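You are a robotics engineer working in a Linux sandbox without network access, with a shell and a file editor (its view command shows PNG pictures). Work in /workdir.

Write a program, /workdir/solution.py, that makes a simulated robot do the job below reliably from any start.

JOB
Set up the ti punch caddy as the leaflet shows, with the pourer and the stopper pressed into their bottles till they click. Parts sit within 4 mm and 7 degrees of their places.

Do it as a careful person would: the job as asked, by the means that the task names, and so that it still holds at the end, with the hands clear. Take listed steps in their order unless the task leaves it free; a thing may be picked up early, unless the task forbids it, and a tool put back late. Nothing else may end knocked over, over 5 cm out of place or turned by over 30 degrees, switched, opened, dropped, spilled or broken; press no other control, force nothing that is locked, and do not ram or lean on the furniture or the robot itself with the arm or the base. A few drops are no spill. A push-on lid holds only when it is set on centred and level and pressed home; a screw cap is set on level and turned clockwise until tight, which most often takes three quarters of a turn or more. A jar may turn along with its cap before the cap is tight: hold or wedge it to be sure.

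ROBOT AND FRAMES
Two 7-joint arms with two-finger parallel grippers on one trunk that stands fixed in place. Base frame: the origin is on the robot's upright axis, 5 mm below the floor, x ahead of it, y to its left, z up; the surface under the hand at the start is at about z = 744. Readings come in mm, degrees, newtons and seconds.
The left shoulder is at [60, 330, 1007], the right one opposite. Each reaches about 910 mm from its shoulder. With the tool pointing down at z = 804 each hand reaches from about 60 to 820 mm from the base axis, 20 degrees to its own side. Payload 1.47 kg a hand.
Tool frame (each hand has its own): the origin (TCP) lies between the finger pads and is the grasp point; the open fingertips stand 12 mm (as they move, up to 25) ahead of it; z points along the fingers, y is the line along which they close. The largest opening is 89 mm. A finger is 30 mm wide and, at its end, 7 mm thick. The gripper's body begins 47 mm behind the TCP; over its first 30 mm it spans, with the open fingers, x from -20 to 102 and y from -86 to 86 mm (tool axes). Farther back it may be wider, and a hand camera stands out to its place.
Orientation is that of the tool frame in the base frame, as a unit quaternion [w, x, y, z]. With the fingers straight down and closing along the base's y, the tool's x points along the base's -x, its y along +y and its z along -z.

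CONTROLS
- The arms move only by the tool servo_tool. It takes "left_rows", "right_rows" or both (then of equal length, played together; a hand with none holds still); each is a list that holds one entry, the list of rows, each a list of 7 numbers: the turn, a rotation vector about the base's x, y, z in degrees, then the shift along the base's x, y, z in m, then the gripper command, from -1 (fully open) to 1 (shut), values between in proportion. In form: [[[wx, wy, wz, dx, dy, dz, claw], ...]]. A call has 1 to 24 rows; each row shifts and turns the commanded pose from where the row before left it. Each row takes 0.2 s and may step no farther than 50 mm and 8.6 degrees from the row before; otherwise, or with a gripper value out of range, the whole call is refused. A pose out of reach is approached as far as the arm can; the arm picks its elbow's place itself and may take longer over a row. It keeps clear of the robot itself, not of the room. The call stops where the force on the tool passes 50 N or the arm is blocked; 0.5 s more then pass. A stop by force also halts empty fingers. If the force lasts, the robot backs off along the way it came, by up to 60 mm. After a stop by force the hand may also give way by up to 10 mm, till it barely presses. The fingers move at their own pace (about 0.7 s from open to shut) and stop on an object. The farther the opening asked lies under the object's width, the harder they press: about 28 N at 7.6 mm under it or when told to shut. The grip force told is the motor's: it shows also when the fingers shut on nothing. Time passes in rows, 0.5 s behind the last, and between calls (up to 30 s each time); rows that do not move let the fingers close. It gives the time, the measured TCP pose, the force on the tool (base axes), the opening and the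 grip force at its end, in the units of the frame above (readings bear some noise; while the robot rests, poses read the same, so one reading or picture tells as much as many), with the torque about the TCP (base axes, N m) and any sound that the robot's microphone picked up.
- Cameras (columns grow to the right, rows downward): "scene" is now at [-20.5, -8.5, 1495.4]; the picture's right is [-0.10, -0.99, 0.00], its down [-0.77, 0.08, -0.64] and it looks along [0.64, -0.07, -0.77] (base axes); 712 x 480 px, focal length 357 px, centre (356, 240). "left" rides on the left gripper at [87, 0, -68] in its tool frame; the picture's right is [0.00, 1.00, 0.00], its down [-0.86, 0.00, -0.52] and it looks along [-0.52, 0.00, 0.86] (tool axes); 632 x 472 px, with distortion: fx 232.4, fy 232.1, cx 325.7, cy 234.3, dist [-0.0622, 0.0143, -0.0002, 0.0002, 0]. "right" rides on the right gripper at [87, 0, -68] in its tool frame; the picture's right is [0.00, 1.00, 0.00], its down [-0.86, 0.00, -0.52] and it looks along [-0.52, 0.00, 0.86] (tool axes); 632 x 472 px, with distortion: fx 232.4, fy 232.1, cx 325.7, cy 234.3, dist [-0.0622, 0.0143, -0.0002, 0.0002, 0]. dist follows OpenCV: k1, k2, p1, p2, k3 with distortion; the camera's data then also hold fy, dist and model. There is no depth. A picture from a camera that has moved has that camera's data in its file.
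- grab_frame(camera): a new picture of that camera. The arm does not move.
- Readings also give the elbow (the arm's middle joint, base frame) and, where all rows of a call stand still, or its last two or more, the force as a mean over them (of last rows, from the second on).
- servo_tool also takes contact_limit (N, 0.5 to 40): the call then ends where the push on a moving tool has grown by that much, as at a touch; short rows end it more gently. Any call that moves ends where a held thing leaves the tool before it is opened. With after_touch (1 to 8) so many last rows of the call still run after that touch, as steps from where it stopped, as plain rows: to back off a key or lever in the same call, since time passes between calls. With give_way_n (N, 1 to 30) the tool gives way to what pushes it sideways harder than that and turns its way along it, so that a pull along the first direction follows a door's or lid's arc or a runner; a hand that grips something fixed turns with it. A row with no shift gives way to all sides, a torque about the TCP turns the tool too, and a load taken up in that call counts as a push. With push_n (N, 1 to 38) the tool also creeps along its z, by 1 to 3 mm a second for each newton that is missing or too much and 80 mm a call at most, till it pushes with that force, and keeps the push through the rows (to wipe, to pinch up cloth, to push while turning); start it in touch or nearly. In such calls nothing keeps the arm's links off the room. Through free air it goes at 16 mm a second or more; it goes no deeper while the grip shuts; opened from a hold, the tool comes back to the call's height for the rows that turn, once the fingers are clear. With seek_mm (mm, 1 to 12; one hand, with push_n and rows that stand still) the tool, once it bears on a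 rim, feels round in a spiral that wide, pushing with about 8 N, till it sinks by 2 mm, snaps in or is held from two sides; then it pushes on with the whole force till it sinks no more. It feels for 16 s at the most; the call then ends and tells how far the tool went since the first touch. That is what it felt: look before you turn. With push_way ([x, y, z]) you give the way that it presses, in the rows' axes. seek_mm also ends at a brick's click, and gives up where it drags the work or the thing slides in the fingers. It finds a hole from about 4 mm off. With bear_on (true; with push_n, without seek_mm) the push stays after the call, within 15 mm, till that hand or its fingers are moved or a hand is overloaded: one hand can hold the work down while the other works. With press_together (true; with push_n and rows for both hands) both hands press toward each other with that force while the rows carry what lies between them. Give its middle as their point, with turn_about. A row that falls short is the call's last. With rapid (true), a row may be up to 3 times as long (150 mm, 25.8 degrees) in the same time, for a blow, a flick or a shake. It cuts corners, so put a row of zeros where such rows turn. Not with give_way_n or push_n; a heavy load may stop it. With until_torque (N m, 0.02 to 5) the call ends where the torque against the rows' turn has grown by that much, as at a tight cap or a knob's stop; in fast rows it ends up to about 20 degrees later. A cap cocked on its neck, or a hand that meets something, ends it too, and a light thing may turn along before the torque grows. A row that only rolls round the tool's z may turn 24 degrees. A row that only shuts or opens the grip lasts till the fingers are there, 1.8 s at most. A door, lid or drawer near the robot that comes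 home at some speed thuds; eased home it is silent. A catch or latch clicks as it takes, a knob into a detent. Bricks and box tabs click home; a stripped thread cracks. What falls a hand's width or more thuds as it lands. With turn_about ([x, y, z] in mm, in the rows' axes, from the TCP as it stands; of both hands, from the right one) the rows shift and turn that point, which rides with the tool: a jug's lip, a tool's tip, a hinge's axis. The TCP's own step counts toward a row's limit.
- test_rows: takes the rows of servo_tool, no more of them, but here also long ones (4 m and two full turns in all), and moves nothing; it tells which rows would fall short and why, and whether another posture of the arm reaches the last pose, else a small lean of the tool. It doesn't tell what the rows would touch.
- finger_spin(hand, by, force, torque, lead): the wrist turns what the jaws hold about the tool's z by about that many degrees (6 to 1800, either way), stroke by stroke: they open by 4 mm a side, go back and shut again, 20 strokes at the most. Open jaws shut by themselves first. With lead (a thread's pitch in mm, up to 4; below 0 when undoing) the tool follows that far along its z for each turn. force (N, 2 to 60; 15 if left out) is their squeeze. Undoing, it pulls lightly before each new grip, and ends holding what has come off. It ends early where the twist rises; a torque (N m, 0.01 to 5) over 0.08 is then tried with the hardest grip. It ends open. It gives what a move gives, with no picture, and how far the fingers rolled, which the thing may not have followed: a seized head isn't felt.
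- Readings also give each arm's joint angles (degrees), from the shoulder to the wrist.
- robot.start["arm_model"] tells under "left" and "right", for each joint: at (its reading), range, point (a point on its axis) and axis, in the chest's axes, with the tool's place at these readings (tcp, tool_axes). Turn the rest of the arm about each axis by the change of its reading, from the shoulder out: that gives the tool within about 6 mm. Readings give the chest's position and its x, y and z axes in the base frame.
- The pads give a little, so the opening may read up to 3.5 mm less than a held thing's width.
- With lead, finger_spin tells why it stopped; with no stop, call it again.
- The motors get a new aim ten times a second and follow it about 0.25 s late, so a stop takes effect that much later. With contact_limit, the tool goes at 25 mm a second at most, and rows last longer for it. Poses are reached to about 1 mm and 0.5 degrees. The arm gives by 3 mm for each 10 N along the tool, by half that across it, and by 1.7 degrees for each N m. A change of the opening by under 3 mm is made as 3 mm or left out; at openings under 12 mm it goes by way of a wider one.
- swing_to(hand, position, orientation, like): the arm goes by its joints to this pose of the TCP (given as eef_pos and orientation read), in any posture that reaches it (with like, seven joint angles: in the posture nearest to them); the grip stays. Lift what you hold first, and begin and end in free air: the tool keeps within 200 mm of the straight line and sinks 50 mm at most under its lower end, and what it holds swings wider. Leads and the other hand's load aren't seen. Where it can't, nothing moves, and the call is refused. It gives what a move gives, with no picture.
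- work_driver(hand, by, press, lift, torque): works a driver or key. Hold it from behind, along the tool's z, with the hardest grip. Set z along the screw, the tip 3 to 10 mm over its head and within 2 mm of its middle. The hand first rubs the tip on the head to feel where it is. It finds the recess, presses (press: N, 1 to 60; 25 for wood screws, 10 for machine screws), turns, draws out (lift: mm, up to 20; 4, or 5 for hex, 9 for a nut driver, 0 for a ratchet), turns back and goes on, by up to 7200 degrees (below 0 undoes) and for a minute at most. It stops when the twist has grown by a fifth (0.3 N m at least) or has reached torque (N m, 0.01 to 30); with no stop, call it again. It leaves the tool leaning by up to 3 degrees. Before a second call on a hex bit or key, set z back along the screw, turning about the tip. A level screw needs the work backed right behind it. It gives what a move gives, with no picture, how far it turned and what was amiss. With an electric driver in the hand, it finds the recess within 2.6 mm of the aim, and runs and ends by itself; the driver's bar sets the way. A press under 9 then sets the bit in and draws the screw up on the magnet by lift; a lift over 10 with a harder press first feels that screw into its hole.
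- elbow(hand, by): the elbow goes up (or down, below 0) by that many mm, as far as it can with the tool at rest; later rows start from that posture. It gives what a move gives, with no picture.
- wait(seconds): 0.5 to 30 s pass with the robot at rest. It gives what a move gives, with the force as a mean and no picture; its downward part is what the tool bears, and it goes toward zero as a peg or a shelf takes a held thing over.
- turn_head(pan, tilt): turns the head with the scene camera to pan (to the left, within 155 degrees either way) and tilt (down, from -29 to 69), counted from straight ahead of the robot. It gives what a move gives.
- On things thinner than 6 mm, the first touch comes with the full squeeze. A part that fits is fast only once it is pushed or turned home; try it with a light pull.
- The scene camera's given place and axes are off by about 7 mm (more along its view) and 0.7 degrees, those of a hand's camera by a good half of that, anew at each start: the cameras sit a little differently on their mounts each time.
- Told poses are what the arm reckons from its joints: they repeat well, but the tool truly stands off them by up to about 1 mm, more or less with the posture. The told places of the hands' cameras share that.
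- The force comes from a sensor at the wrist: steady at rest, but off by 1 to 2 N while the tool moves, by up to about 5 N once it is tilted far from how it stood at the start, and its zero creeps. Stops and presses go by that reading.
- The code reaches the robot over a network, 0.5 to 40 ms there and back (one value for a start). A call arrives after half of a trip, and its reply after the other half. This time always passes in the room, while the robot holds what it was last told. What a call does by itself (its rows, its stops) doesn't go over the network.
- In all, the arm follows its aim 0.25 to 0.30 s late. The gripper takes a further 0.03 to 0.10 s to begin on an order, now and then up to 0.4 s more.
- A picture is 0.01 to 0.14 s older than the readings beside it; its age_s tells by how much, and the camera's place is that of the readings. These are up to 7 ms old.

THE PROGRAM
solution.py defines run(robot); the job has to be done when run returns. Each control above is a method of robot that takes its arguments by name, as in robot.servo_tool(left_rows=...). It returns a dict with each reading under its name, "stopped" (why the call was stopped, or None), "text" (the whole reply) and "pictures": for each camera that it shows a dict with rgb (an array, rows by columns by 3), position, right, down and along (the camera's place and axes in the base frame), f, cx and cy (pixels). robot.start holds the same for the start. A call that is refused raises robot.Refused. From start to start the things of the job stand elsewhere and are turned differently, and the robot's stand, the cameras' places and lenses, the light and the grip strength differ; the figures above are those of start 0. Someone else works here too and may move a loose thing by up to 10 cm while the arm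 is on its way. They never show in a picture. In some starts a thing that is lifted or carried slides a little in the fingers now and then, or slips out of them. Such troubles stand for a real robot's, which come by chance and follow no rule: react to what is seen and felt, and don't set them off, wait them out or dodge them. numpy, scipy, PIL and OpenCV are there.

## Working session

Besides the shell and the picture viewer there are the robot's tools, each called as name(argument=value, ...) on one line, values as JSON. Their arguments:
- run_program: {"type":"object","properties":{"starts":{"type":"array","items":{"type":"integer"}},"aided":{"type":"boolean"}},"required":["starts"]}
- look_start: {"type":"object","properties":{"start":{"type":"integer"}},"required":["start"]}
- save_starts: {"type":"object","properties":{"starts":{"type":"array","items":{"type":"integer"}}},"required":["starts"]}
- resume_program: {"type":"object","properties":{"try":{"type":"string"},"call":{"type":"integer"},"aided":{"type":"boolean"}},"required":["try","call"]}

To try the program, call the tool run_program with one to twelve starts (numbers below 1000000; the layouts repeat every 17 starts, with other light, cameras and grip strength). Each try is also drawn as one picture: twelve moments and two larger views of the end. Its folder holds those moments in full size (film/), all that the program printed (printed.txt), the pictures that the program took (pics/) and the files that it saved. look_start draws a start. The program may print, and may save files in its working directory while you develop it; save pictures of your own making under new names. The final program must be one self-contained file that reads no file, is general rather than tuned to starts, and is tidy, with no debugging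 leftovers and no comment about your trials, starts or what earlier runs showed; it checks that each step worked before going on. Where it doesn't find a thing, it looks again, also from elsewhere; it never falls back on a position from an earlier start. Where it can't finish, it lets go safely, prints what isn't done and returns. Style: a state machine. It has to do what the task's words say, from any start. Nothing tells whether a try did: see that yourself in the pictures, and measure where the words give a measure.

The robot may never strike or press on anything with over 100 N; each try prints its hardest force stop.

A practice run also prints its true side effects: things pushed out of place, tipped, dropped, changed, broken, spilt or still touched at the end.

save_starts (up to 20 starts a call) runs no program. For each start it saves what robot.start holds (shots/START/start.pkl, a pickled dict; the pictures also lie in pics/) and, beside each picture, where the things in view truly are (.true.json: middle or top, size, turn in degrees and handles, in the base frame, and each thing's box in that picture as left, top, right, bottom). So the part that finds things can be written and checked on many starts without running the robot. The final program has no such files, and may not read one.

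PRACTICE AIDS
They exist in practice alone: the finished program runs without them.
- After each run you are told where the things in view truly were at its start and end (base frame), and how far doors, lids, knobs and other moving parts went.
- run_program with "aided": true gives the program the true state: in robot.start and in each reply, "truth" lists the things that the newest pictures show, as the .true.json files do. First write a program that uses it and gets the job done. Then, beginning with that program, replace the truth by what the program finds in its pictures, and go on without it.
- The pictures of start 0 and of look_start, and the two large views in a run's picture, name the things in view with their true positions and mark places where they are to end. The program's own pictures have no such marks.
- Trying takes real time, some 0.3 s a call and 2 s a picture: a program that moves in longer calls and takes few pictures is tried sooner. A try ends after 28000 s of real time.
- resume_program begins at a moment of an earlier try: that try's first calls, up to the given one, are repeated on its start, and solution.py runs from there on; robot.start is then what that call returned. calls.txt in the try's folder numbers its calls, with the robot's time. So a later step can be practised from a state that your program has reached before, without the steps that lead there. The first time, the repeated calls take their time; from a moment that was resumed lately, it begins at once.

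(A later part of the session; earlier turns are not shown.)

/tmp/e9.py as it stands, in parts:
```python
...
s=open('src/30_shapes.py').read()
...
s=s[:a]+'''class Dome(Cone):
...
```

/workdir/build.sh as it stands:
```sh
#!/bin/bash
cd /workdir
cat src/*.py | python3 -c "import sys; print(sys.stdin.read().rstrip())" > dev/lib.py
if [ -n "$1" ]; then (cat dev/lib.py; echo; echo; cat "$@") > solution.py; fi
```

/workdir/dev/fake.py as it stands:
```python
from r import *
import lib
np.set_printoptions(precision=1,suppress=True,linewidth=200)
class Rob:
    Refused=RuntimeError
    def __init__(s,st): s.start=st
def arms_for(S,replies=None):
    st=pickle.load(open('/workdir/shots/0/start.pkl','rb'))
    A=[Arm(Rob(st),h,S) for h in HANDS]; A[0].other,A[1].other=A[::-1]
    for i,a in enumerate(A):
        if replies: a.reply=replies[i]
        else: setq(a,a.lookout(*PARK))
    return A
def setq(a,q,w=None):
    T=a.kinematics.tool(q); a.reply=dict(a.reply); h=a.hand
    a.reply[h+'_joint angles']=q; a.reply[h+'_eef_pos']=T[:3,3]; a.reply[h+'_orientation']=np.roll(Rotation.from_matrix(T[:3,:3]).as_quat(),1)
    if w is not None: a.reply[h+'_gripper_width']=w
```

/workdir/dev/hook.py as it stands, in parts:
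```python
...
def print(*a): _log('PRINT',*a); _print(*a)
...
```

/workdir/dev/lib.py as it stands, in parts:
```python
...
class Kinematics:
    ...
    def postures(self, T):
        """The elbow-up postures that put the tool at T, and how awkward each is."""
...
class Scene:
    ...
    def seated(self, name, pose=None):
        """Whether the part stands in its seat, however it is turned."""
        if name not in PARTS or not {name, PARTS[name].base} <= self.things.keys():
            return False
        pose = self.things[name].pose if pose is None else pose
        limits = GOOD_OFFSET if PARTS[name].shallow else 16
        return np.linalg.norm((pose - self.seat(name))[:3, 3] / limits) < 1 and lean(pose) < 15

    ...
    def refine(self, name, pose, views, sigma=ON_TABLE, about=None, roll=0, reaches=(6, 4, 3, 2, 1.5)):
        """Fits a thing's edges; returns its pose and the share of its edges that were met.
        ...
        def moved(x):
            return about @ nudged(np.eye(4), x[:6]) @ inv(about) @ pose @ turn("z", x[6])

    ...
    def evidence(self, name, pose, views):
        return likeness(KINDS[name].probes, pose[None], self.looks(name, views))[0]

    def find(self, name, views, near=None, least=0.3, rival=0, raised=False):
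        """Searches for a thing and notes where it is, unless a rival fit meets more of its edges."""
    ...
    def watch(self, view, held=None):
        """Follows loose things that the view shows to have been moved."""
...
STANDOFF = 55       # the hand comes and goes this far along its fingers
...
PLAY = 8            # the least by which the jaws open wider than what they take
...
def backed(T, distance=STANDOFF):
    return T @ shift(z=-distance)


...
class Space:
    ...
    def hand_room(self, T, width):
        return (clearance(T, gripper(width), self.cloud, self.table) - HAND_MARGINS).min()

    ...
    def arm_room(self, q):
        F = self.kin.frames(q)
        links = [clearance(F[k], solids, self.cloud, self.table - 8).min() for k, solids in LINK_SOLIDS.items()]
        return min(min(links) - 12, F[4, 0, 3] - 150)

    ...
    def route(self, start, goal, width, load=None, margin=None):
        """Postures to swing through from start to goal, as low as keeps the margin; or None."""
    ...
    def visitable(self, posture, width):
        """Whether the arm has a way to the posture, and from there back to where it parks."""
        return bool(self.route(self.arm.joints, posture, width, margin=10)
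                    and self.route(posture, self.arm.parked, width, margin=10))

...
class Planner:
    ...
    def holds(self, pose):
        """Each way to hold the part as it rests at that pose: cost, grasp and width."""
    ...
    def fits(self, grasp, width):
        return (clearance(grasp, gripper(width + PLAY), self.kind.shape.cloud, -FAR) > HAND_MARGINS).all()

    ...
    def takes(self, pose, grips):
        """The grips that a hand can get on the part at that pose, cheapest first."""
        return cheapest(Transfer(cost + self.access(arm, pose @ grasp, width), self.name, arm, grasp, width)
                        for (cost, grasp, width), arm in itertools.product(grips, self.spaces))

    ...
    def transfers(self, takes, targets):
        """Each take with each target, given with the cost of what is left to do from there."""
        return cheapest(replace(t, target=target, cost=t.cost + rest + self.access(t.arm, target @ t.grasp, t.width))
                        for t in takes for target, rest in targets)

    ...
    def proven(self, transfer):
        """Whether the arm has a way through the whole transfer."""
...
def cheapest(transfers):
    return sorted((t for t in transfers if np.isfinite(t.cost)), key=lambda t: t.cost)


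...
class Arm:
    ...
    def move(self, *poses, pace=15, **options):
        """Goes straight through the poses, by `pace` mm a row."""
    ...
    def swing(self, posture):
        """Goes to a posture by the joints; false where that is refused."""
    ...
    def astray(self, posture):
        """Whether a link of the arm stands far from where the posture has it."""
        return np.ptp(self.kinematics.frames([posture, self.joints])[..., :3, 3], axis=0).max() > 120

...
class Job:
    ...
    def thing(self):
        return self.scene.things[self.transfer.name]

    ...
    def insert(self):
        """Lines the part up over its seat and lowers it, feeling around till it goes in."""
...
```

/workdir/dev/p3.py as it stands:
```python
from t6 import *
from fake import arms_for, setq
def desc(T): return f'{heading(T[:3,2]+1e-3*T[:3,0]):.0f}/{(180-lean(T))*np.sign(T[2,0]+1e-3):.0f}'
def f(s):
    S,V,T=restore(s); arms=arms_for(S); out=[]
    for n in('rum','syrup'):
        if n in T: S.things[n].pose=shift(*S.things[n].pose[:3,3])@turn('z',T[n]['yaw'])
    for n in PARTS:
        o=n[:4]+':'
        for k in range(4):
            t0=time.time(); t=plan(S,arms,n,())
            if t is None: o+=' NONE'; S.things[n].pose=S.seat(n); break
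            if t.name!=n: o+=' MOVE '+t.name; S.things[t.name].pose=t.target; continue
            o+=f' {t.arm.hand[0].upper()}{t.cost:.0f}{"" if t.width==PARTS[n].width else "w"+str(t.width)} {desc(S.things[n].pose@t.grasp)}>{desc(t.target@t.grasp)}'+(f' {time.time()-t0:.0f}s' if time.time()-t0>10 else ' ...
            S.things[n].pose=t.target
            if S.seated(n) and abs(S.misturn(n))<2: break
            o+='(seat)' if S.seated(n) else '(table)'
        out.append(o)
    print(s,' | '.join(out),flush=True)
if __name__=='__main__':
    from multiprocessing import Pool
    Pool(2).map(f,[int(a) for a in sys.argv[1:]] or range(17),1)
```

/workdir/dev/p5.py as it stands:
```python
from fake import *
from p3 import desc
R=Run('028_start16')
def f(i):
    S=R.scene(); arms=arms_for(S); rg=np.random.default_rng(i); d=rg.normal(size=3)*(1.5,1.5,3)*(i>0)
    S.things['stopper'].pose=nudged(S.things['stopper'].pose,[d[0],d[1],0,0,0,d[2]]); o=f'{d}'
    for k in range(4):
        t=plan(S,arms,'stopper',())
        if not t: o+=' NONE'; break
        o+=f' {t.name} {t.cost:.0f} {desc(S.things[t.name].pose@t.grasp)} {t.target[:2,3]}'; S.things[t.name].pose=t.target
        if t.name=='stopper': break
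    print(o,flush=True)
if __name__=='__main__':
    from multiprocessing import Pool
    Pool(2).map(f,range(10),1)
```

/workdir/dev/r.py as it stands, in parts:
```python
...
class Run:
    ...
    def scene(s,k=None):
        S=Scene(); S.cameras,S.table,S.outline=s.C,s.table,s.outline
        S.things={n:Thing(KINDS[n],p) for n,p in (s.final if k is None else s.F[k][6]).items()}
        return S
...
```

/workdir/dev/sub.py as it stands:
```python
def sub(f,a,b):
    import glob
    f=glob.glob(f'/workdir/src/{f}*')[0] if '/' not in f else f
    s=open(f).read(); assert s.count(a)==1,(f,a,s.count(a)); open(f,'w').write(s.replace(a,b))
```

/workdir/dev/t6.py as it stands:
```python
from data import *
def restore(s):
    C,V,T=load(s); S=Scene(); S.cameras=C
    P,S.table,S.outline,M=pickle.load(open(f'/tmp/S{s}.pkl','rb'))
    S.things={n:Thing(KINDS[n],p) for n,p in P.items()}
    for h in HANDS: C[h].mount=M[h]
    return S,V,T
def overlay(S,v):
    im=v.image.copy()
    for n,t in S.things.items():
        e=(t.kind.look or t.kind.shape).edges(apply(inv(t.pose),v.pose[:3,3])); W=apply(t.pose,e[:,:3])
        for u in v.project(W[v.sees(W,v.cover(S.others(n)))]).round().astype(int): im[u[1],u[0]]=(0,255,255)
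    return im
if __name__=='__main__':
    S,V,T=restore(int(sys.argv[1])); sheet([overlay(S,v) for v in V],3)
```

```bash
cd /workdir && ./L 33 . 9999 | grep -E " plan |PRINT" | cut -c1-150 | awk '{k=$3$4$5$7$10; if(k!=p) print; p=k}' | head -40; ./T 33 "pourer is no longer" 10 0 1; cd dev; python3 - <<'EOF'
from r import *
R=Run('030_start33'); last=None
for i,v in enumerate(R.V):
    t=v[4].get('leaflet')
    if t and t['centre']!=last: print(i,v[5],t['centre'],t['yaw'],'prev seen',globals().get('pi')); last=t['centre']
    if t: pi=(i,v[5])
EOF
```

```text
[28 33s] plan rum left cost 0.0 w 24.6 -45/0 > 18/0 [638.8 -33.9 739.9] [604.2 427.3 753.8]
[56 79s] plan pourer left cost 9.9 w 6.4 35/-30 > -15/-30 [761.9 27.4 752.5] [424.8 398.7 752.5]
[64 97s] plan pourer right cost 11.2 w 6.4 48/30 > -60/30 [806.7 67.6 752.5] [ 482.5 -364.3 752.5]
[71 115s] PRINT reach: the pourer is no longer there
[98 144s] plan pourer left cost 9.4 w 6.4 35/-30 > -45/-30 [761.9 27.4 752.5] [423.5 396.5 752.5]
[103 163s] plan pourer right cost 10.0 w 6.4 53/54 > -45/54 [793.6 64.4 752.5] [ 483.5 -363.5 752.5]
[110 181s] plan pourer left cost 9.4 w 6.4 35/-30 > -45/-30 [761.5 27.9 752.5] [423.5 396.5 752.5]
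[116 196s] plan pourer right cost 10.3 w 6.4 56/30 > -45/30 [796.3 69.5 752.5] [ 483.5 -363.5 752.5]
[122 215s] PRINT reach: the pourer is no longer there
[148 240s] plan pourer left cost 9.4 w 6.4 35/-30 > -45/-30 [761.8 27.5 752.5] [423.5 396.5 752.5]
[153 259s] plan pourer right cost 11.3 w 6.4 46/30 > -60/30 [808.8 67. 752.5] [ 482.5 -364.3 752.5]
[160 275s] PRINT reach: the pourer is no longer there
[187 303s] plan pourer left cost 9.4 w 6.4 35/-30 > -45/-30 [761.9 27.4 752.5] [423.5 396.5 752.5]
[192 323s] PRINT reach: the pourer is no longer there
[218 349s] plan syrup left cost 0.2 w 22.2 -0/15 > -42/15 [701.8 90.6 739.5] [ 600. -220. 739.9]
[240 404s] plan pourer left cost 4.2 w 25.6 35/30 > 114/-60 [761.9 27.4 752.4] [603.4 427.6 923.6]
[276 449s] plan pourer left cost 0.1 w 25.6 164/-15 > -165/-15 [603.4 427.5 925.9] [602.5 428.6 923.8]
[304 488s] plan pourer left cost 0.1 w 25.6 -166/-15 > -170/-15 [603.2 428. 925.5] [602.5 428.6 923.8]
[354 554s] plan syrup left cost 6.5 w 22.2 -30/15 > 52/15 [ 601.1 -219.8 739.9] [631.8 358.5 757.8]
[380 588s] plan syrup left cost 0.6 w 22.2 -180/-15 > 57/-15 [631.3 358.2 758.3] [630.2 356.9 757.9]
[404 621s] plan stopper right cost 9.3 w 32 11/54 > 0/54 [ 924.1 -148.2 751.5] [ 596.5 -226.1 751.7]
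[437 676s] plan stopper right cost 3.5 w 23.6 60/0 > 0/0 [ 597.5 -225.9 751.6] [ 513. -360. 751.7]
[460 706s] plan stopper right cost 3.4 w 23.6 -0/0 > 15/0 [ 513.7 -359.4 751.7] [ 453.2 -241.8 751.7]
[480 733s] plan stopper right cost 3.4 w 23.6 16/0 > 15/0 [ 453. -242. 751.7] [ 593.2 -221.8 751.7]
[500 760s] plan stopper right cost 3.4 w 23.6 15/0 > 15/0 [ 592.5 -220.7 751.7] [ 453.2 -241.8 751.7]
[540 815s] plan stopper right cost 3.4 w 23.6 -15/0 > -0/0 [ 514.3 -357.7 751.7] [ 513. -360. 751.7]
[559 839s] plan stopper right cost 3.4 w 23.6 0/0 > 15/0 [ 512.6 -360.6 751.7] [ 453.2 -241.8 751.7]
[578 865s] plan stopper right cost 3.4 w 23.6 15/0 > 15/0 [ 452.7 -242.2 751.7] [ 593.2 -221.8 751.7]
[636 942s] plan stopper right cost 3.4 w 23.6 30/0 > -0/0 [ 453.2 -243.2 751.7] [ 513. -360. 751.7]
[655 967s] plan stopper right cost 3.4 w 23.6 -0/0 > 15/0 [ 511.6 -359. 751.7] [ 453.2 -241.8 751.7]
[674 992s] plan stopper right cost 3.4 w 23.6 16/0 > 0/0 [ 453.2 -242.7 751.7] [ 513. -360. 751.7]
[693 1017s] plan stopper right cost 3.4 w 23.6 -0/0 > 15/0 [ 512.8 -357.9 751.7] [ 453.2 -241.8 751.7]
[712 1043s] plan stopper right cost 3.4 w 23.6 15/0 > -15/0 [ 453.7 -241. 751.7] [ 513.2 -358.2 751.7]
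[731 1068s] plan stopper right cost 3.4 w 23.6 -15/0 > -0/0 [ 511. -356.1 751.7] [ 513. -360. 751.7]
[750 1093s] plan stopper right cost 3.4 w 23.6 1/0 > 15/0 [ 513.2 -359.2 751.6] [ 453.2 -241.8 751.7]
[770 1120s] plan stopper right cost 3.4 w 23.6 15/0 > -15/0 [ 453.5 -241.1 751.7] [ 513.2 -358.2 751.7]
[789 1146s] plan stopper right cost 3.4 w 23.6 -15/0 > -0/0 [ 513. -360. 751.7] [ 513. -360. 751.7]
[808 1171s] plan stopper right cost 3.4 w 23.6 0/0 > 15/0 [ 512.1 -359.5 751.7] [ 453.2 -241.8 751.7]
[827 1198s] plan stopper right cost 3.4 w 23.6 15/0 > 0/0 [ 452.6 -241.4 751.7] [ 513. -360. 751.7]
[846 1225s] plan stopper right cost 3.4 w 23.6 0/0 > 15/0 [ 512.9 -360.7 751.7] [ 453.2 -241.8 751.7]
[68 112s] swing r 2.0 p [555.6 -221.7 993.0] f [-0.2 0.2 0.2] w 22.1 g 0 
[69 114s] swing r 1.0 p [760.9 16.7 817.6] f [0.0 -0.2 -0.3] w 22.1 g 0 
[71 115s] fit 42 pourer [14] d [ 0.8 4.6 0. -0. -0. 7.1] met 0.30 ev 0.08 E [51.6 39.7 -1.4] yaw 20 tilt 90/90
[71 115s] fit 43 pourer [14] d [ 1. 4.5 0. -0. -0. 4.2] met 0.31 ev 0.08 E [51.6 39.8 -1.4] yaw 20 tilt 90/90
[71 115s] fit 44 pourer [14] d [ 3. 3.2 0. -0. -0. -1.9] met 0.35 ev 0.22 E [50.6 41.3 -1.4] yaw 8 tilt 90/90
[71 115s] fit 45 pourer [14] d [ 4.3 -2.3 0. 0. 0. -9.8] met 0.33 ev 0.25 E [51.3 36.4 -1.3] yaw -177 tilt 90/90
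[71 115s] fit 46 pourer [14] d [ 4.7 -0.4 0. 0. 0. -5.3] met 0.16 ev 0.30 E [53.4 36.5 -1.3] yaw -169 tilt 90/90
[71 115s] fit 47 pourer [14] d [-0.4 -0.1 0. -0. 0. 0.1] met 0.23 ev 0.09 E [48.6 36.6 -1.3] yaw -170 tilt 90/90
[71 115s] search pourer [759.5 34.7 752.6] 0.91
[71 115s] fit 48 pourer [14] d [-1.4 0.5 -0. -0. 0. -1.6] met 0.24 ev 0.90 E [36. 26.1 -1.3] yaw -21 tilt 90/90
[71 115s] PRINT reach: the pourer is no longer there
1 10 [448.0, 65.0, 874.0] 96.0 prev seen None
83 420 [444.0, 78.0, 874.0] 95.0 prev seen (82, 414)
```

```bash
cd /workdir && ./L 33 "^\[6[0-4] " 16 | grep -E "fit|search" | cut -c1-150; ./L 33 "^\[404 " 60 | grep -v fit | head -30 | cut -c1-150; cd dev; python3 r.py 030_start33:v13,v83
```

```text
[64 97s] fit 33 pourer [13] d [ 2.2 0.4 -0. 0. 0. 0.5] met 0.56 ev 0.24 E [ 3.2 0.6 -1.4] yaw 1 tilt 90/90
[64 97s] search pourer [794.6 56.6 752.5] 0.88
[64 97s] fit 34 pourer [13] d [11.9 10.6 0. -0. 0. -0.3] met 0.63 ev 0.54 E [48.4 36.5 -1.4] yaw 13 tilt 90/90
[64 97s] fit 35 pourer [13] d [ 0.2 0.5 -0. -0. 0. 0.2] met 0.63 ev 0.54 E [48.7 36.9 -1.4] yaw 13 tilt 90/90
[64 97s] fit 36 pourer [13] d [-1.5 -0.1 -0. 0. -0. 3. ] met 0.39 ev 0.52 E [48.5 35. -1.5] yaw 19 tilt 90/90
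[64 97s] fit 37 pourer [13] d [ 2.5 1.6 0.1 -0. 0. 2.6] met 0.61 ev 0.53 E [51. 38. -1.4] yaw 12 tilt 90/90
[64 97s] fit 38 pourer [13] d [-1. -0.1 -0. -0. -0. 1.9] met 0.36 ev 0.49 E [48.8 35.1 -1.4] yaw -165 tilt 90/90
[64 97s] fit 39 pourer [13] d [-1.5 0.5 -0. -0. -0. 0.1] met 0.36 ev 0.49 E [48.5 35.7 -1.4] yaw -164 tilt 90/90
[64 97s] fit 40 pourer [13] d [ 0.1 -0.9 -0. 0. 0. -2.6] met 0.27 ev 0.50 E [48. 36.1 -1.4] yaw -173 tilt 90/90
[64 97s] search pourer [794.9 56.4 752.5] 0.87
[64 97s] fit 41 pourer [13] d [ 6.6 1.6 0. -0. 0. -0.2] met 0.41 ev 0.49 E [43.5 27.3 -1.4] yaw 13 tilt 90/90
[404 621s] label syrup True misturn -0.1 E [ 0.7 -0.2 -1.1] yaw -0 tilt 0/0
[404 621s] CHOOSE syrup
[404 621s] PLAN stopper
[404 621s] plan stopper right cost 9.3 w 32 11/54 > 0/54 [ 924.1 -148.2 751.5] [ 596.5 -226.1 751.7]
[404 621s] REACH stopper
[405 621s] test every row is in reach
[406 628s] servo l [-22.3 2.9 58.2] p [507.0 364.4 875.7] f [-0.3 0.1 0.6] w 37.6 g 0 
[407 632s] swing l 1.0 p [420.0 380.3 1109.5] f [-0.2 0.1 0.6] w 37.6 g 0 
[408 634s] servo r [0. 0. 0.] p [419.8 -379.8 1109.9] f [-0.3 -0.2 0.6] w 48.0 g 0 
[409 634s] test every row is in reach
[410 638s] servo r [ 270.2 134.1 -183.1] p [691.0 -245.1 926.9] f [0.0 0.2 0.4] w 48.0 g 0 
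[411 638s] test every row is in reach
[412 642s] servo r [ 180.6 88.9 -122.1] p [871.1 -157.7 804.2] f [0.1 -0.3 0.1] w 48.0 g 0 
[414 643s] GRASP stopper
[415 644s] servo r [ 15.4 3.8 -11.7] p [886.7 -153.8 793.3] f [-0.2 -0.3 0.2] w 48.0 g 0 
[416 647s] servo r [ 27.8 5.4 -20.6] c4 p [914.5 -147.9 773.6] f [-0.1 0.2 0.5] w 48.0 g 0 
[417 649s] servo r [0. 0. 0.] p [914.0 -147.7 771.7] f [0.0 -0.6 0.2] w 32.0 g 28 
[417 649s] LIFT stopper
[418 651s] servo r [-0.8 0.5 61. ] p [913.7 -146.4 832.3] f [0.2 0.1 0.2] w 32.0 g 28 
[420 652s] CARRY stopper
[421 652s] test every row is in reach
[422 659s] servo r [-211.9 -45.8 220.4] p [701.8 -192.6 1054.0] f [-0.6 0.0 0.7] w 32.0 g 28 
[423 659s] test every row is in reach
[424 662s] servo r [-201.5 -48.9 -73.4] p [500.9 -241.5 980.5] f [-0.4 0.1 0.0] w 32.0 g 28 
[425 662s] test every row is in reach
[426 663s] servo r [ 43.1 8.6 -73.3] p [544.3 -233.3 906.5] f [0.2 0.0 0.4] w 32.0 g 28 
[427 663s] test every row is in reach
[428 666s] servo r [ 43.2 8.5 -73.3] p [586.2 -224.3 834.0] f [0.2 0.2 0.0] w 32.0 g 28 
[428 666s] LAY stopper
[431 670s] servo r [ 0. 0. -56.1] p [586.5 -224.8 777.8] f [0.3 -0.4 0.5] w 32.0 g 28 
```

View /tmp/a.png

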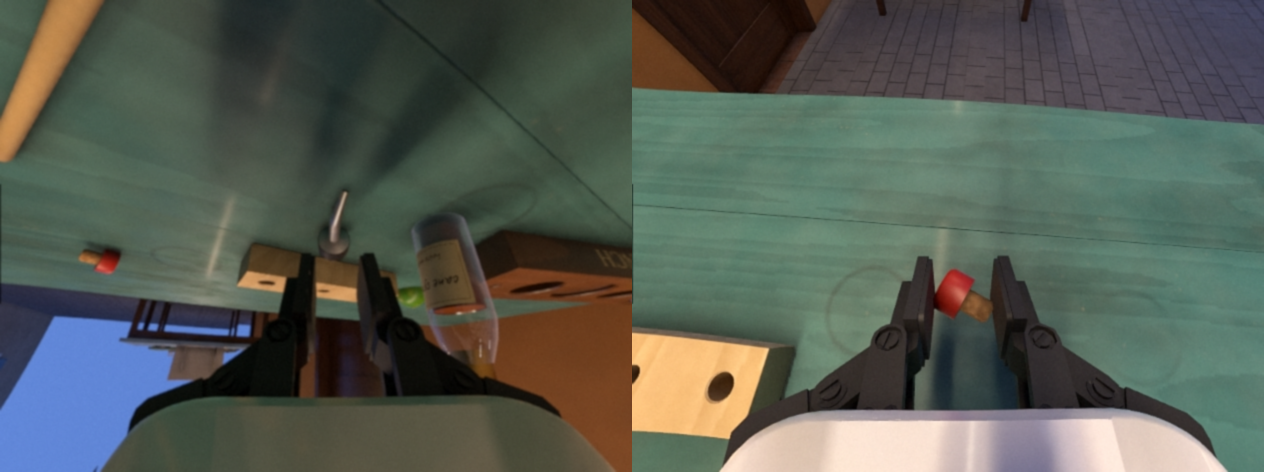

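```bash
cd /workdir && cat > solution.py <<'EOF'
def run(robot):
    def show(r):
        t=[t for t in robot.grab_frame(camera='scene')['truth'] if t['name']=='leaflet']
        print(r['right_joint angles'],r['right_elbow'],t and t[0]['centre'])
    def m(d,w,n): show(robot.servo_tool(right_rows=[[[0,0,0,*[x/1000/n for x in d],1-2*w/89]]*n]))
    show(robot.wait(seconds=.5))
    m((15.4,3.8,-11.7),48,2); m((27.8,5.4,-20.6),48,9); m((0,0,0),0,2); m((0,0,30),0,4); m((0,0,31),0,4)
EOF
```

```text
(no output)
```

resume_program(try="030_start33", call=413, aided=true)

```text
start 33: the program ran to its end; ended at 653 s after 12 calls; force stops 0; side effects: punch stopper is still touched; picture: runs/031_start33/film.png
truly, at the start (base frame, mm): punch caddy middle [649.0, 314.0, 760.0], turned -68.0 degrees; small rum bottle middle [638.0, -34.0, 826.0], turned -132.0 degrees; small syrup bottle middle [701.0, 90.0, 804.0], turned 15.0 degrees; serving lime middle [844.0, 245.0, 753.0], turned 6.0 degrees; small punch glass middle [774.0, -246.0, 776.0], turned 171.0 degrees; forked swizzle stick middle [703.0, -137.0, 750.0], turned 155.0 degrees; rum pourer middle [743.0, 15.0, 753.0], turned -55.0 degrees; syrup stopper middle [923.0, -148.0, 753.0], turned -109.0 degrees; leaflet middle [448.0, 65.0, 874.0], turned 96.0 degrees
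truly, at the end (base frame, mm): punch caddy middle [649.0, 314.0, 760.0], turned -68.0 degrees; small rum bottle middle [603.0, 427.0, 840.0], turned -69.0 degrees; small syrup bottle middle [631.0, 358.0, 822.0], turned -68.0 degrees; serving lime middle [844.0, 245.0, 753.0], turned 6.0 degrees; small punch glass middle [774.0, -246.0, 776.0], turned 171.0 degrees; forked swizzle stick middle [703.0, -137.0, 750.0], turned 155.0 degrees; rum pourer middle [603.0, 428.0, 947.0], turned -69.0 degrees; syrup stopper middle [923.0, -147.0, 814.0], turned -65.0 degrees; drying block middle [833.0, 67.0, 756.0], turned 96.0 degrees; leaflet middle [444.0, 79.0, 874.0], turned 95.0 degrees
[21.3, 68.6, -6.2, 60.0, 63.4, -3.4, -54.1] [333.9, -229.0, 1065.8] [448.0, 65.0, 874.0]
[23.5, 74.9, -13.8, 52.2, 60.3, 0.9, -44.6] [337.0, -223.3, 1033.8] [447.0, 65.0, 874.0]
[18.7, 95.8, -30.9, 20.4, 46.8, 13.6, -15.0] [340.9, -263.9, 933.0] [444.0, 79.0, 874.0]
[18.8, 95.7, -30.9, 20.5, 46.8, 13.5, -15.1] [340.9, -263.0, 933.0] [444.0, 79.0, 874.0]
[23.3, 85.8, -28.7, 34.4, 55.0, 11.5, -25.9] [340.8, -236.0, 982.0] [444.0, 79.0, 874.0]
[24.6, 80.3, -28.2, 39.7, 55.3, 12.2, -27.6] [339.9, -229.1, 1010.9] [444.0, 79.0, 874.0]
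```

```bash
cd /workdir && cat > solution.py <<'EOF'
def run(robot):
    def show(r):
        t=[t for t in robot.grab_frame(camera='scene')['truth'] if t['name']=='leaflet']
        print(r['right_joint angles'],r['right_elbow'],r['right_eef_pos'],t and t[0]['centre']); return r
    def m(d,w,n): return show(robot.servo_tool(right_rows=[[[0,0,0,*[x/1000/n for x in d],1-2*w/89]]*n]))
    r=show(robot.elbow(hand='right',by=100)); print(r['text'][:200])
    m((15.4,3.8,-11.7),48,2); m((27.8,5.4,-20.6),48,9); m((0,0,60),48,4); r=m((-43,-9,-28),48,4)
    show(robot.swing_to(hand='right',position=r['right_eef_pos'],orientation=r['right_orientation'],like=[12,75,0,60,0,-3,0]))
EOF
```

```text
(no output)
```

resume_program(try="030_start33", call=413, aided=true)

```text
start 33: the program ran to its end; ended at 653 s after 12 calls; force stops 0; side effects: none; picture: runs/032_start33/film.png
truly, at the start (base frame, mm): punch caddy middle [649.0, 314.0, 760.0], turned -68.0 degrees; small rum bottle middle [638.0, -34.0, 826.0], turned -132.0 degrees; small syrup bottle middle [701.0, 90.0, 804.0], turned 15.0 degrees; serving lime middle [844.0, 245.0, 753.0], turned 6.0 degrees; small punch glass middle [774.0, -246.0, 776.0], turned 171.0 degrees; forked swizzle stick middle [703.0, -137.0, 750.0], turned 155.0 degrees; rum pourer middle [743.0, 15.0, 753.0], turned -55.0 degrees; syrup stopper middle [923.0, -148.0, 753.0], turned -109.0 degrees; leaflet middle [448.0, 65.0, 874.0], turned 96.0 degrees
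truly, at the end (base frame, mm): punch caddy middle [649.0, 314.0, 760.0], turned -68.0 degrees; small rum bottle middle [603.0, 427.0, 840.0], turned -69.0 degrees; small syrup bottle middle [631.0, 358.0, 822.0], turned -68.0 degrees; serving lime middle [844.0, 245.0, 753.0], turned 6.0 degrees; small punch glass middle [774.0, -246.0, 776.0], turned 171.0 degrees; forked swizzle stick middle [703.0, -137.0, 750.0], turned 155.0 degrees; rum pourer middle [603.0, 428.0, 947.0], turned -69.0 degrees; syrup stopper middle [923.0, -148.0, 753.0], turned -109.0 degrees; drying block middle [833.0, 67.0, 756.0], turned 96.0 degrees; leaflet middle [448.0, 65.0, 874.0], turned 96.0 degrees
[18.0, 67.6, -1.1, 63.1, 48.3, -6.3, -43.6] [337.0, -241.1, 1070.1] [871.0, -158.4, 804.4] [448.0, 65.0, 874.0]
time: 644.4
left_eef_pos: [420.0, 380.0, 1109.6]
left_orientation: [0.002, 0.954, 0.0, 0.301]
left_ft_force: [-0.2, -0.1, 0.6]
left_wrist_torque: [0.01, 0.04, 0.0]
left_gripper_width: 37.6
left_grippe
[20.4, 73.9, -7.8, 54.4, 47.4, -1.9, -37.2] [340.0, -233.0, 1038.9] [886.8, -153.2, 792.5] [448.0, 65.0, 874.0]
[18.8, 92.8, -23.5, 25.1, 38.9, 10.8, -14.3] [341.1, -256.0, 943.9] [914.1, -147.4, 772.3] [448.0, 65.0, 874.0]
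[22.2, 78.7, -20.5, 41.6, 43.3, 9.3, -22.9] [342.0, -235.0, 1016.1] [914.1, -147.7, 831.2] [448.0, 65.0, 874.0]
[17.7, 67.8, -0.4, 62.9, 47.9, -6.7, -43.7] [337.0, -242.2, 1069.2] [871.4, -156.7, 804.4] [448.0, 65.0, 874.0]
[14.0, 66.6, 0.4, 68.2, 16.5, -9.4, -14.9] [341.0, -259.1, 1074.9] [871.7, -157.4, 804.2] [448.0, 65.0, 874.0]
```

```bash
cd /workdir && cat > /tmp/e.py <<'EOF'
import sys; sys.path.insert(0,'dev')
from sub import sub
sub('70','''            self.move(*way, pace=25)
''','''            if self.move(*way, pace=25) and self.astray(posture, 12):
                self.swing(posture)
''')
sub('70','''    def astray(self, posture):''','''    def astray(self, posture, limit=120):''')
sub('70','axis=0).max() > 120','axis=0).max() > limit')
sub('50','''                score = self.evidence(name, thing.pose, [view])
                if score < 0.35 and self.refine(name, thing.pose, [view])[1] < 0.6:
                    self.find(name, [view], points.mean(0), least=0.6)
''','''                met = self.refine(name, thing.pose, [view])[1] if self.evidence(name, thing.pose, [view]) < 0.35 else 1
                if met < 0.55:
                    self.find(name, [view], points.mean(0), least=0.6, rival=met + 0.2)
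''')
sub('50','''    def watch(self, view, held=None):
        """Follows loose things that the view shows to have been moved."""''','''    def watch(self, view, handled):
        """Follows loose things, other than the handled one, that the view shows to have been moved."""''')
sub('50','if name == held or self.seated(name)','if name == handled or self.seated(name)')
sub('80','self.scene.watch(view)\n','self.scene.watch(view, transfer.name)\n')
sub('50','rival=merit + 0.1)','rival=merit + 0.15)')
sub('60','''                self.known[key] = arm.kinematics.postures(T)[1].min(initial=np.inf) + cramped
''','''                Q, awkward = arm.kinematics.postures(T)
                free = (awkward[k] for k in np.argsort(awkward)[:40:8] if space.arm_room(Q[k]) > 0)
                self.known[key] = next(free, np.inf) + cramped
''')
sub('60','''    width: float
    target: np.ndarray = None
    posture: np.ndarray = None      # from which the hand goes in
''','''    width: float
    source: np.ndarray
    target: np.ndarray = None
    sequel: "Transfer" = None       # that takes the part on from a resting place
    posture: np.ndarray = None      # from which the hand goes in
''')
sub('60','self.name, arm, grasp, width)\n','self.name, arm, grasp, width, pose)\n')
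sub('60','''                found = cheapest(found + self.transfers(takes[:60], [(stop, second.cost + 3)])[:3])
''','''                firsts = self.transfers(takes[:60], [(stop, second.cost + 3)])[:3]
                found = cheapest(found + [replace(first, sequel=second) for first in firsts])
''')
sub('60','take, leave = self.pose @ grasp, transfer.target @ grasp','take, leave = transfer.source @ grasp, transfer.target @ grasp')
sub('60','for pose in (self.pose, transfer.target))','for pose in (transfer.source, transfer.target))')
sub('60','''                and space.route(start, goal, width, load) is not None
                and space.visitable(transfer.posture, width + 2 * PLAY))
''','''                and space.route(start, goal, width, load) is not None
                and space.visitable(transfer.posture, width + 2 * PLAY)
                and (transfer.sequel is None or self.proven(transfer.sequel)))
''')
sub('60','len(places) < 5 * 24','len(places) < 8 * 24')
EOF
python3 /tmp/e.py && ./build.sh && cd dev && sed -i "s/if t.name=='stopper': break/if S.seated('stopper'): break/; s/028_start16')/028_start16'); R2=Run('030_start33'); K=[k for k,f in enumerate(R2.F) if f[2]==[82]][0]/; s/S=R.scene();/S=R.scene() if i%2 else R2.scene(K);/; s/{t.name} {t.cost/{t.name} {t.arm.hand[0]}{t.cost/" p5.py && time python3 p5.py; time python3 p3.py | sed -e 's/ [-0-9]*\/[-0-9]*>[-0-9]*\/[-0-9]*//g'
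```

```text
[ 0. -0.  0.] stopper r10 1/58 [646.1  36.5] stopper l0 -30/0 [631.7 357.9]
[ 0.3 -0.8 -1.2] stopper r11 -0/54 [644.9  35.1] stopper l0 -45/0 [631.7 357.9]
[0.5 1.2 1. ] glass r0 -0/15 [ 460. -360.] stopper r10 13/58 [666.8  18.2] stopper l0 -15/0 [631.9 358.6]
[ 3.1 -3.8  1.3] glass r0 -0/15 [ 460. -360.] stopper r11 13/58 [666.8  18.2] stopper l0 -15/0 [631.9 358.6]
[-1.  -0.3  5. ] stopper r9 6/54 [644.9  35.1] stopper l0 -45/0 [631.7 357.9]
[-1.2 -2.  -0.7] stopper r10 1/58 [606.1 136.5] stopper l0 -30/0 [631.9 358.6]
[ 0.   0.4 -0.8] glass r0 -0/15 [ 460. -360.] stopper r10 11/58 [666.8  18.2] stopper l0 -15/0 [631.9 358.6]
[-2.6 -2.  -4.1] stopper r9 7/54 [646.8  38.2] stopper l0 -15/0 [631.7 357.9]
[ 1.6  2.7 -7.7] glass r0 0/15 [ 460. -360.] stopper r10 4/58 [644.9  35.1] stopper l0 -45/0 [631.7 357.9]
[-1.2  0.4 -5. ] stopper r11 7/54 [663.5  13.9] stopper l0 -60/0 [631.9 358.6]
1 rum: L0 | pour: L1 | syru: L5(seat) L1 | stop: L0 | lime: L0 | glas: L0 | stic: L2
2 rum: L0 | pour: L4(seat) L0 | syru: L1 | stop: R6w12(table) L0 | lime: L1 | glas: L0 | stic: L0
3 rum: L0 | pour: R10w6.4 10s(table) R4(seat) L0 | syru: R0 | stop: L3 | lime: R1 | glas: R0 | stic: L1
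4 rum: L0 | pour: L8(seat) L0 | syru: R1 | stop: R2 | lime: L1 | glas: L0 | stic: L0
5 rum: L4(seat) L0 | pour: R5(seat) L0 | syru: R1 | stop: R1 | lime: R0 | glas: L0 | stic: R1
6 rum: L0 | pour: R3(seat) R0 | syru: R0 | stop: R0 | lime: R0 | glas: L0 | stic: R3
7 rum: L0 | pour: R11w13.8 11s(table) R5(seat) L0 | syru: R1 | stop: L1 | lime: R1 | glas: L0 | stic: R1
0 rum: L1 | pour: NONE | syru: R4(seat) L0 | stop: R6 11s(table) R0 | lime: L1 | glas: L0 | stic: R0
9 rum: L1 | pour: L8(seat) L1 | syru: R0 | stop: L1 | lime: R1 | glas: L0 | stic: R0
8 rum: L1 | pour: R4(seat) L0 | syru: L1 | stop: R0 | lime: L1 | glas: L0 | stic: L1
11 rum: R0 | pour: L1 | syru: R6(seat) L1 | stop: R0 | lime: L1 | glas: L0 | stic: R1
12 rum: L0 | pour: L4(seat) L0 | syru: R5(seat) L0 | stop: L1 | lime: R0 | glas: L0 | stic: L0
10 rum: L1 | pour: R6(seat) L0 | syru: R4(seat) R0 | stop: R6w29(table) R0 | lime: R1 | glas: R0 | stic: L5(table) R0
13 rum: L0 | pour: L4(seat) L0 | syru: L0 | stop: R3(table) L0 | lime: L0 | glas: L0 | stic: L1
15 rum: R0 | pour: R3(seat) R0 | syru: R1 | stop: R1 | lime: R0 | glas: L0 | stic: R0
14 rum: R4(seat) L0 | pour: L5(seat) L0 | syru: R0 | stop: R6w26.5 14s(table) L0 | lime: R0 | glas: R0 | stic: R0
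16 rum: L0 | pour: MOVE syrup L4(seat) L0 | syru: L0 | stop: MOVE glass R10w32(table) L0 | lime: L1 | glas: R1 16s | stic: R1
real	1m28.740s
user	2m52.371s
sys	0m0.344s

real	3m21.004s
user	5m31.356s
sys	0m0.291s
```

```bash
cd /workdir && cat > /tmp/e.py <<'EOF'
import sys; sys.path.insert(0,'dev')
from sub import sub
sub('60','''    sequel: "Transfer" = None       # that takes the part on from a resting place
''','''    sequels: tuple = ()             # transfers that could take the part on from a resting place
''')
sub('60','''        seconds = [(self.transfers(self.takes(stop, self.holds(stop))[:60], goals), stop) for stop in stops]
        found = []
        for second, stop in sorted(((s[0], stop) for s, stop in seconds if s), key=lambda e: e[0].cost):
            if len(found) < 40 or second.cost + takes[0].cost + 3 < found[0].cost:
                firsts = self.transfers(takes[:60], [(stop, second.cost + 3)])[:3]
                found = cheapest(found + [replace(first, sequel=second) for first in firsts])
        return found
''','''        holds, found = list(self.holds(stops[0])) if stops else [], []
        seconds = [self.transfers(self.takes(stop, holds)[:60], goals) for stop in stops]
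        for sequels in sorted(filter(None, seconds), key=lambda ranked: ranked[0].cost):
            rest = sequels[0].cost + 3
            if len(found) < 40 or takes[0].cost + rest < found[0].cost:
                firsts = self.transfers(takes[:60], [(sequels[0].source, rest)])[:3]
                found = cheapest(found + [replace(first, sequels=sequels[:20:5]) for first in firsts])
        return found
''')
sub('60','(transfer.sequel is None or self.proven(transfer.sequel))','(not transfer.sequels or any(map(self.proven, transfer.sequels)))')
sub('60','if rise < 0.1 and abs(roll) < 0.3:','if rise < 0.1 and abs(roll) < 0.3 and self.fits(grasp, self.part.width):')
sub('60','''        if not self.fits(grasp, width) or any(space.hand_room(backed(T, d), width + PLAY) < 0
                                              for T in (take, leave) for d in (18, 36, STANDOFF)):
''','''        if any(space.hand_room(backed(T, d), width + PLAY) < 0 for T in (take, leave) for d in (18, 36, STANDOFF)):
''')
EOF
python3 /tmp/e.py && ./build.sh && cd dev && time python3 p3.py | sed -e 's/ [-0-9]*\/[-0-9]*>[-0-9]*\/[-0-9]*//g'
```

```text
1 rum: L0 | pour: L1 | syru: L5(seat) L1 | stop: L0 | lime: L0 | glas: L0 | stic: L2
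2 rum: L0 | pour: L4(seat) L0 | syru: L1 | stop: R6w12(table) L0 | lime: L1 | glas: L0 | stic: L0
0 rum: L1 | pour: R7w13.8(table) L3(seat) L0 | syru: R4(seat) L0 | stop: R6 11s(table) R0 | lime: L1 | glas: L0 | stic: R0
4 rum: L0 | pour: L8(seat) L0 | syru: R1 | stop: R2 | lime: L1 | glas: L0 | stic: L0
5 rum: L4(seat) L0 | pour: R5(seat) L0 | syru: R1 | stop: R1 | lime: R0 | glas: L0 | stic: R1
3 rum: L0 | pour: R10w6.4 10s(table) R4(seat) L0 | syru: R0 | stop: L3 | lime: R1 | glas: R0 | stic: L1
6 rum: L0 | pour: R3(seat) R0 | syru: R0 | stop: R0 | lime: R0 | glas: L0 | stic: R3
8 rum: L1 | pour: R4(seat) L0 | syru: L1 | stop: R0 | lime: L1 | glas: L0 | stic: L1
7 rum: L0 | pour: R11w13.8 11s(table) R5(seat) L0 | syru: R1 | stop: L1 | lime: R1 | glas: L0 | stic: R1
9 rum: L1 | pour: L8(seat) L1 | syru: R0 | stop: L1 | lime: R1 | glas: L0 | stic: R0
11 rum: R0 | pour: L1 | syru: R6(seat) L1 | stop: R0 | lime: L1 | glas: L0 | stic: R1
12 rum: L0 | pour: L4(seat) L0 | syru: R5(seat) L0 | stop: L1 | lime: R0 | glas: L0 | stic: L0
10 rum: L1 | pour: R6(seat) L0 | syru: R4(seat) R0 | stop: R6w29 10s(table) R0 | lime: R1 | glas: R0 | stic: L5(table) R0
13 rum: L0 | pour: L4(seat) L0 | syru: L0 | stop: R3(table) L0 | lime: L0 | glas: L0 | stic: L1
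14 rum: R4(seat) L0 | pour: L5(seat) L0 | syru: R0 | stop: R6w26.5 14s(table) L0 | lime: R0 | glas: R0 | stic: R0
15 rum: R0 | pour: R3(seat) R0 | syru: R1 | stop: R1 | lime: R0 | glas: L0 | stic: R0
16 rum: L0 | pour: L9w6.4 13s(table) L4(seat) L0 | syru: L0 | stop: MOVE glass R10w32(table) L0 | lime: L1 | glas: R1 14s | stic: R1
real	2m32.759s
user	4m16.298s
sys	0m0.279s
```

```bash
cd /workdir && ./build.sh dev/hook.py && ls runs/030_start11 runs/030_start11/film; du -sh runs; df -h . | tail -1
```

```text
runs/030_start11:
calls.txt
film
film.png
log.pkl
log.txt
pics
printed.txt
solution.py

runs/030_start11/film:
00_0s.png
01_27s.png
02_59s.png
03_88s.png
04_111s.png
05_140s.png
06_186s.png
07_235s.png
08_292s.png
09_363s.png
10_457s.png
11_580s.png
1.9G	runs
/dev/vda        252G  4.0G   78G   5% /
```

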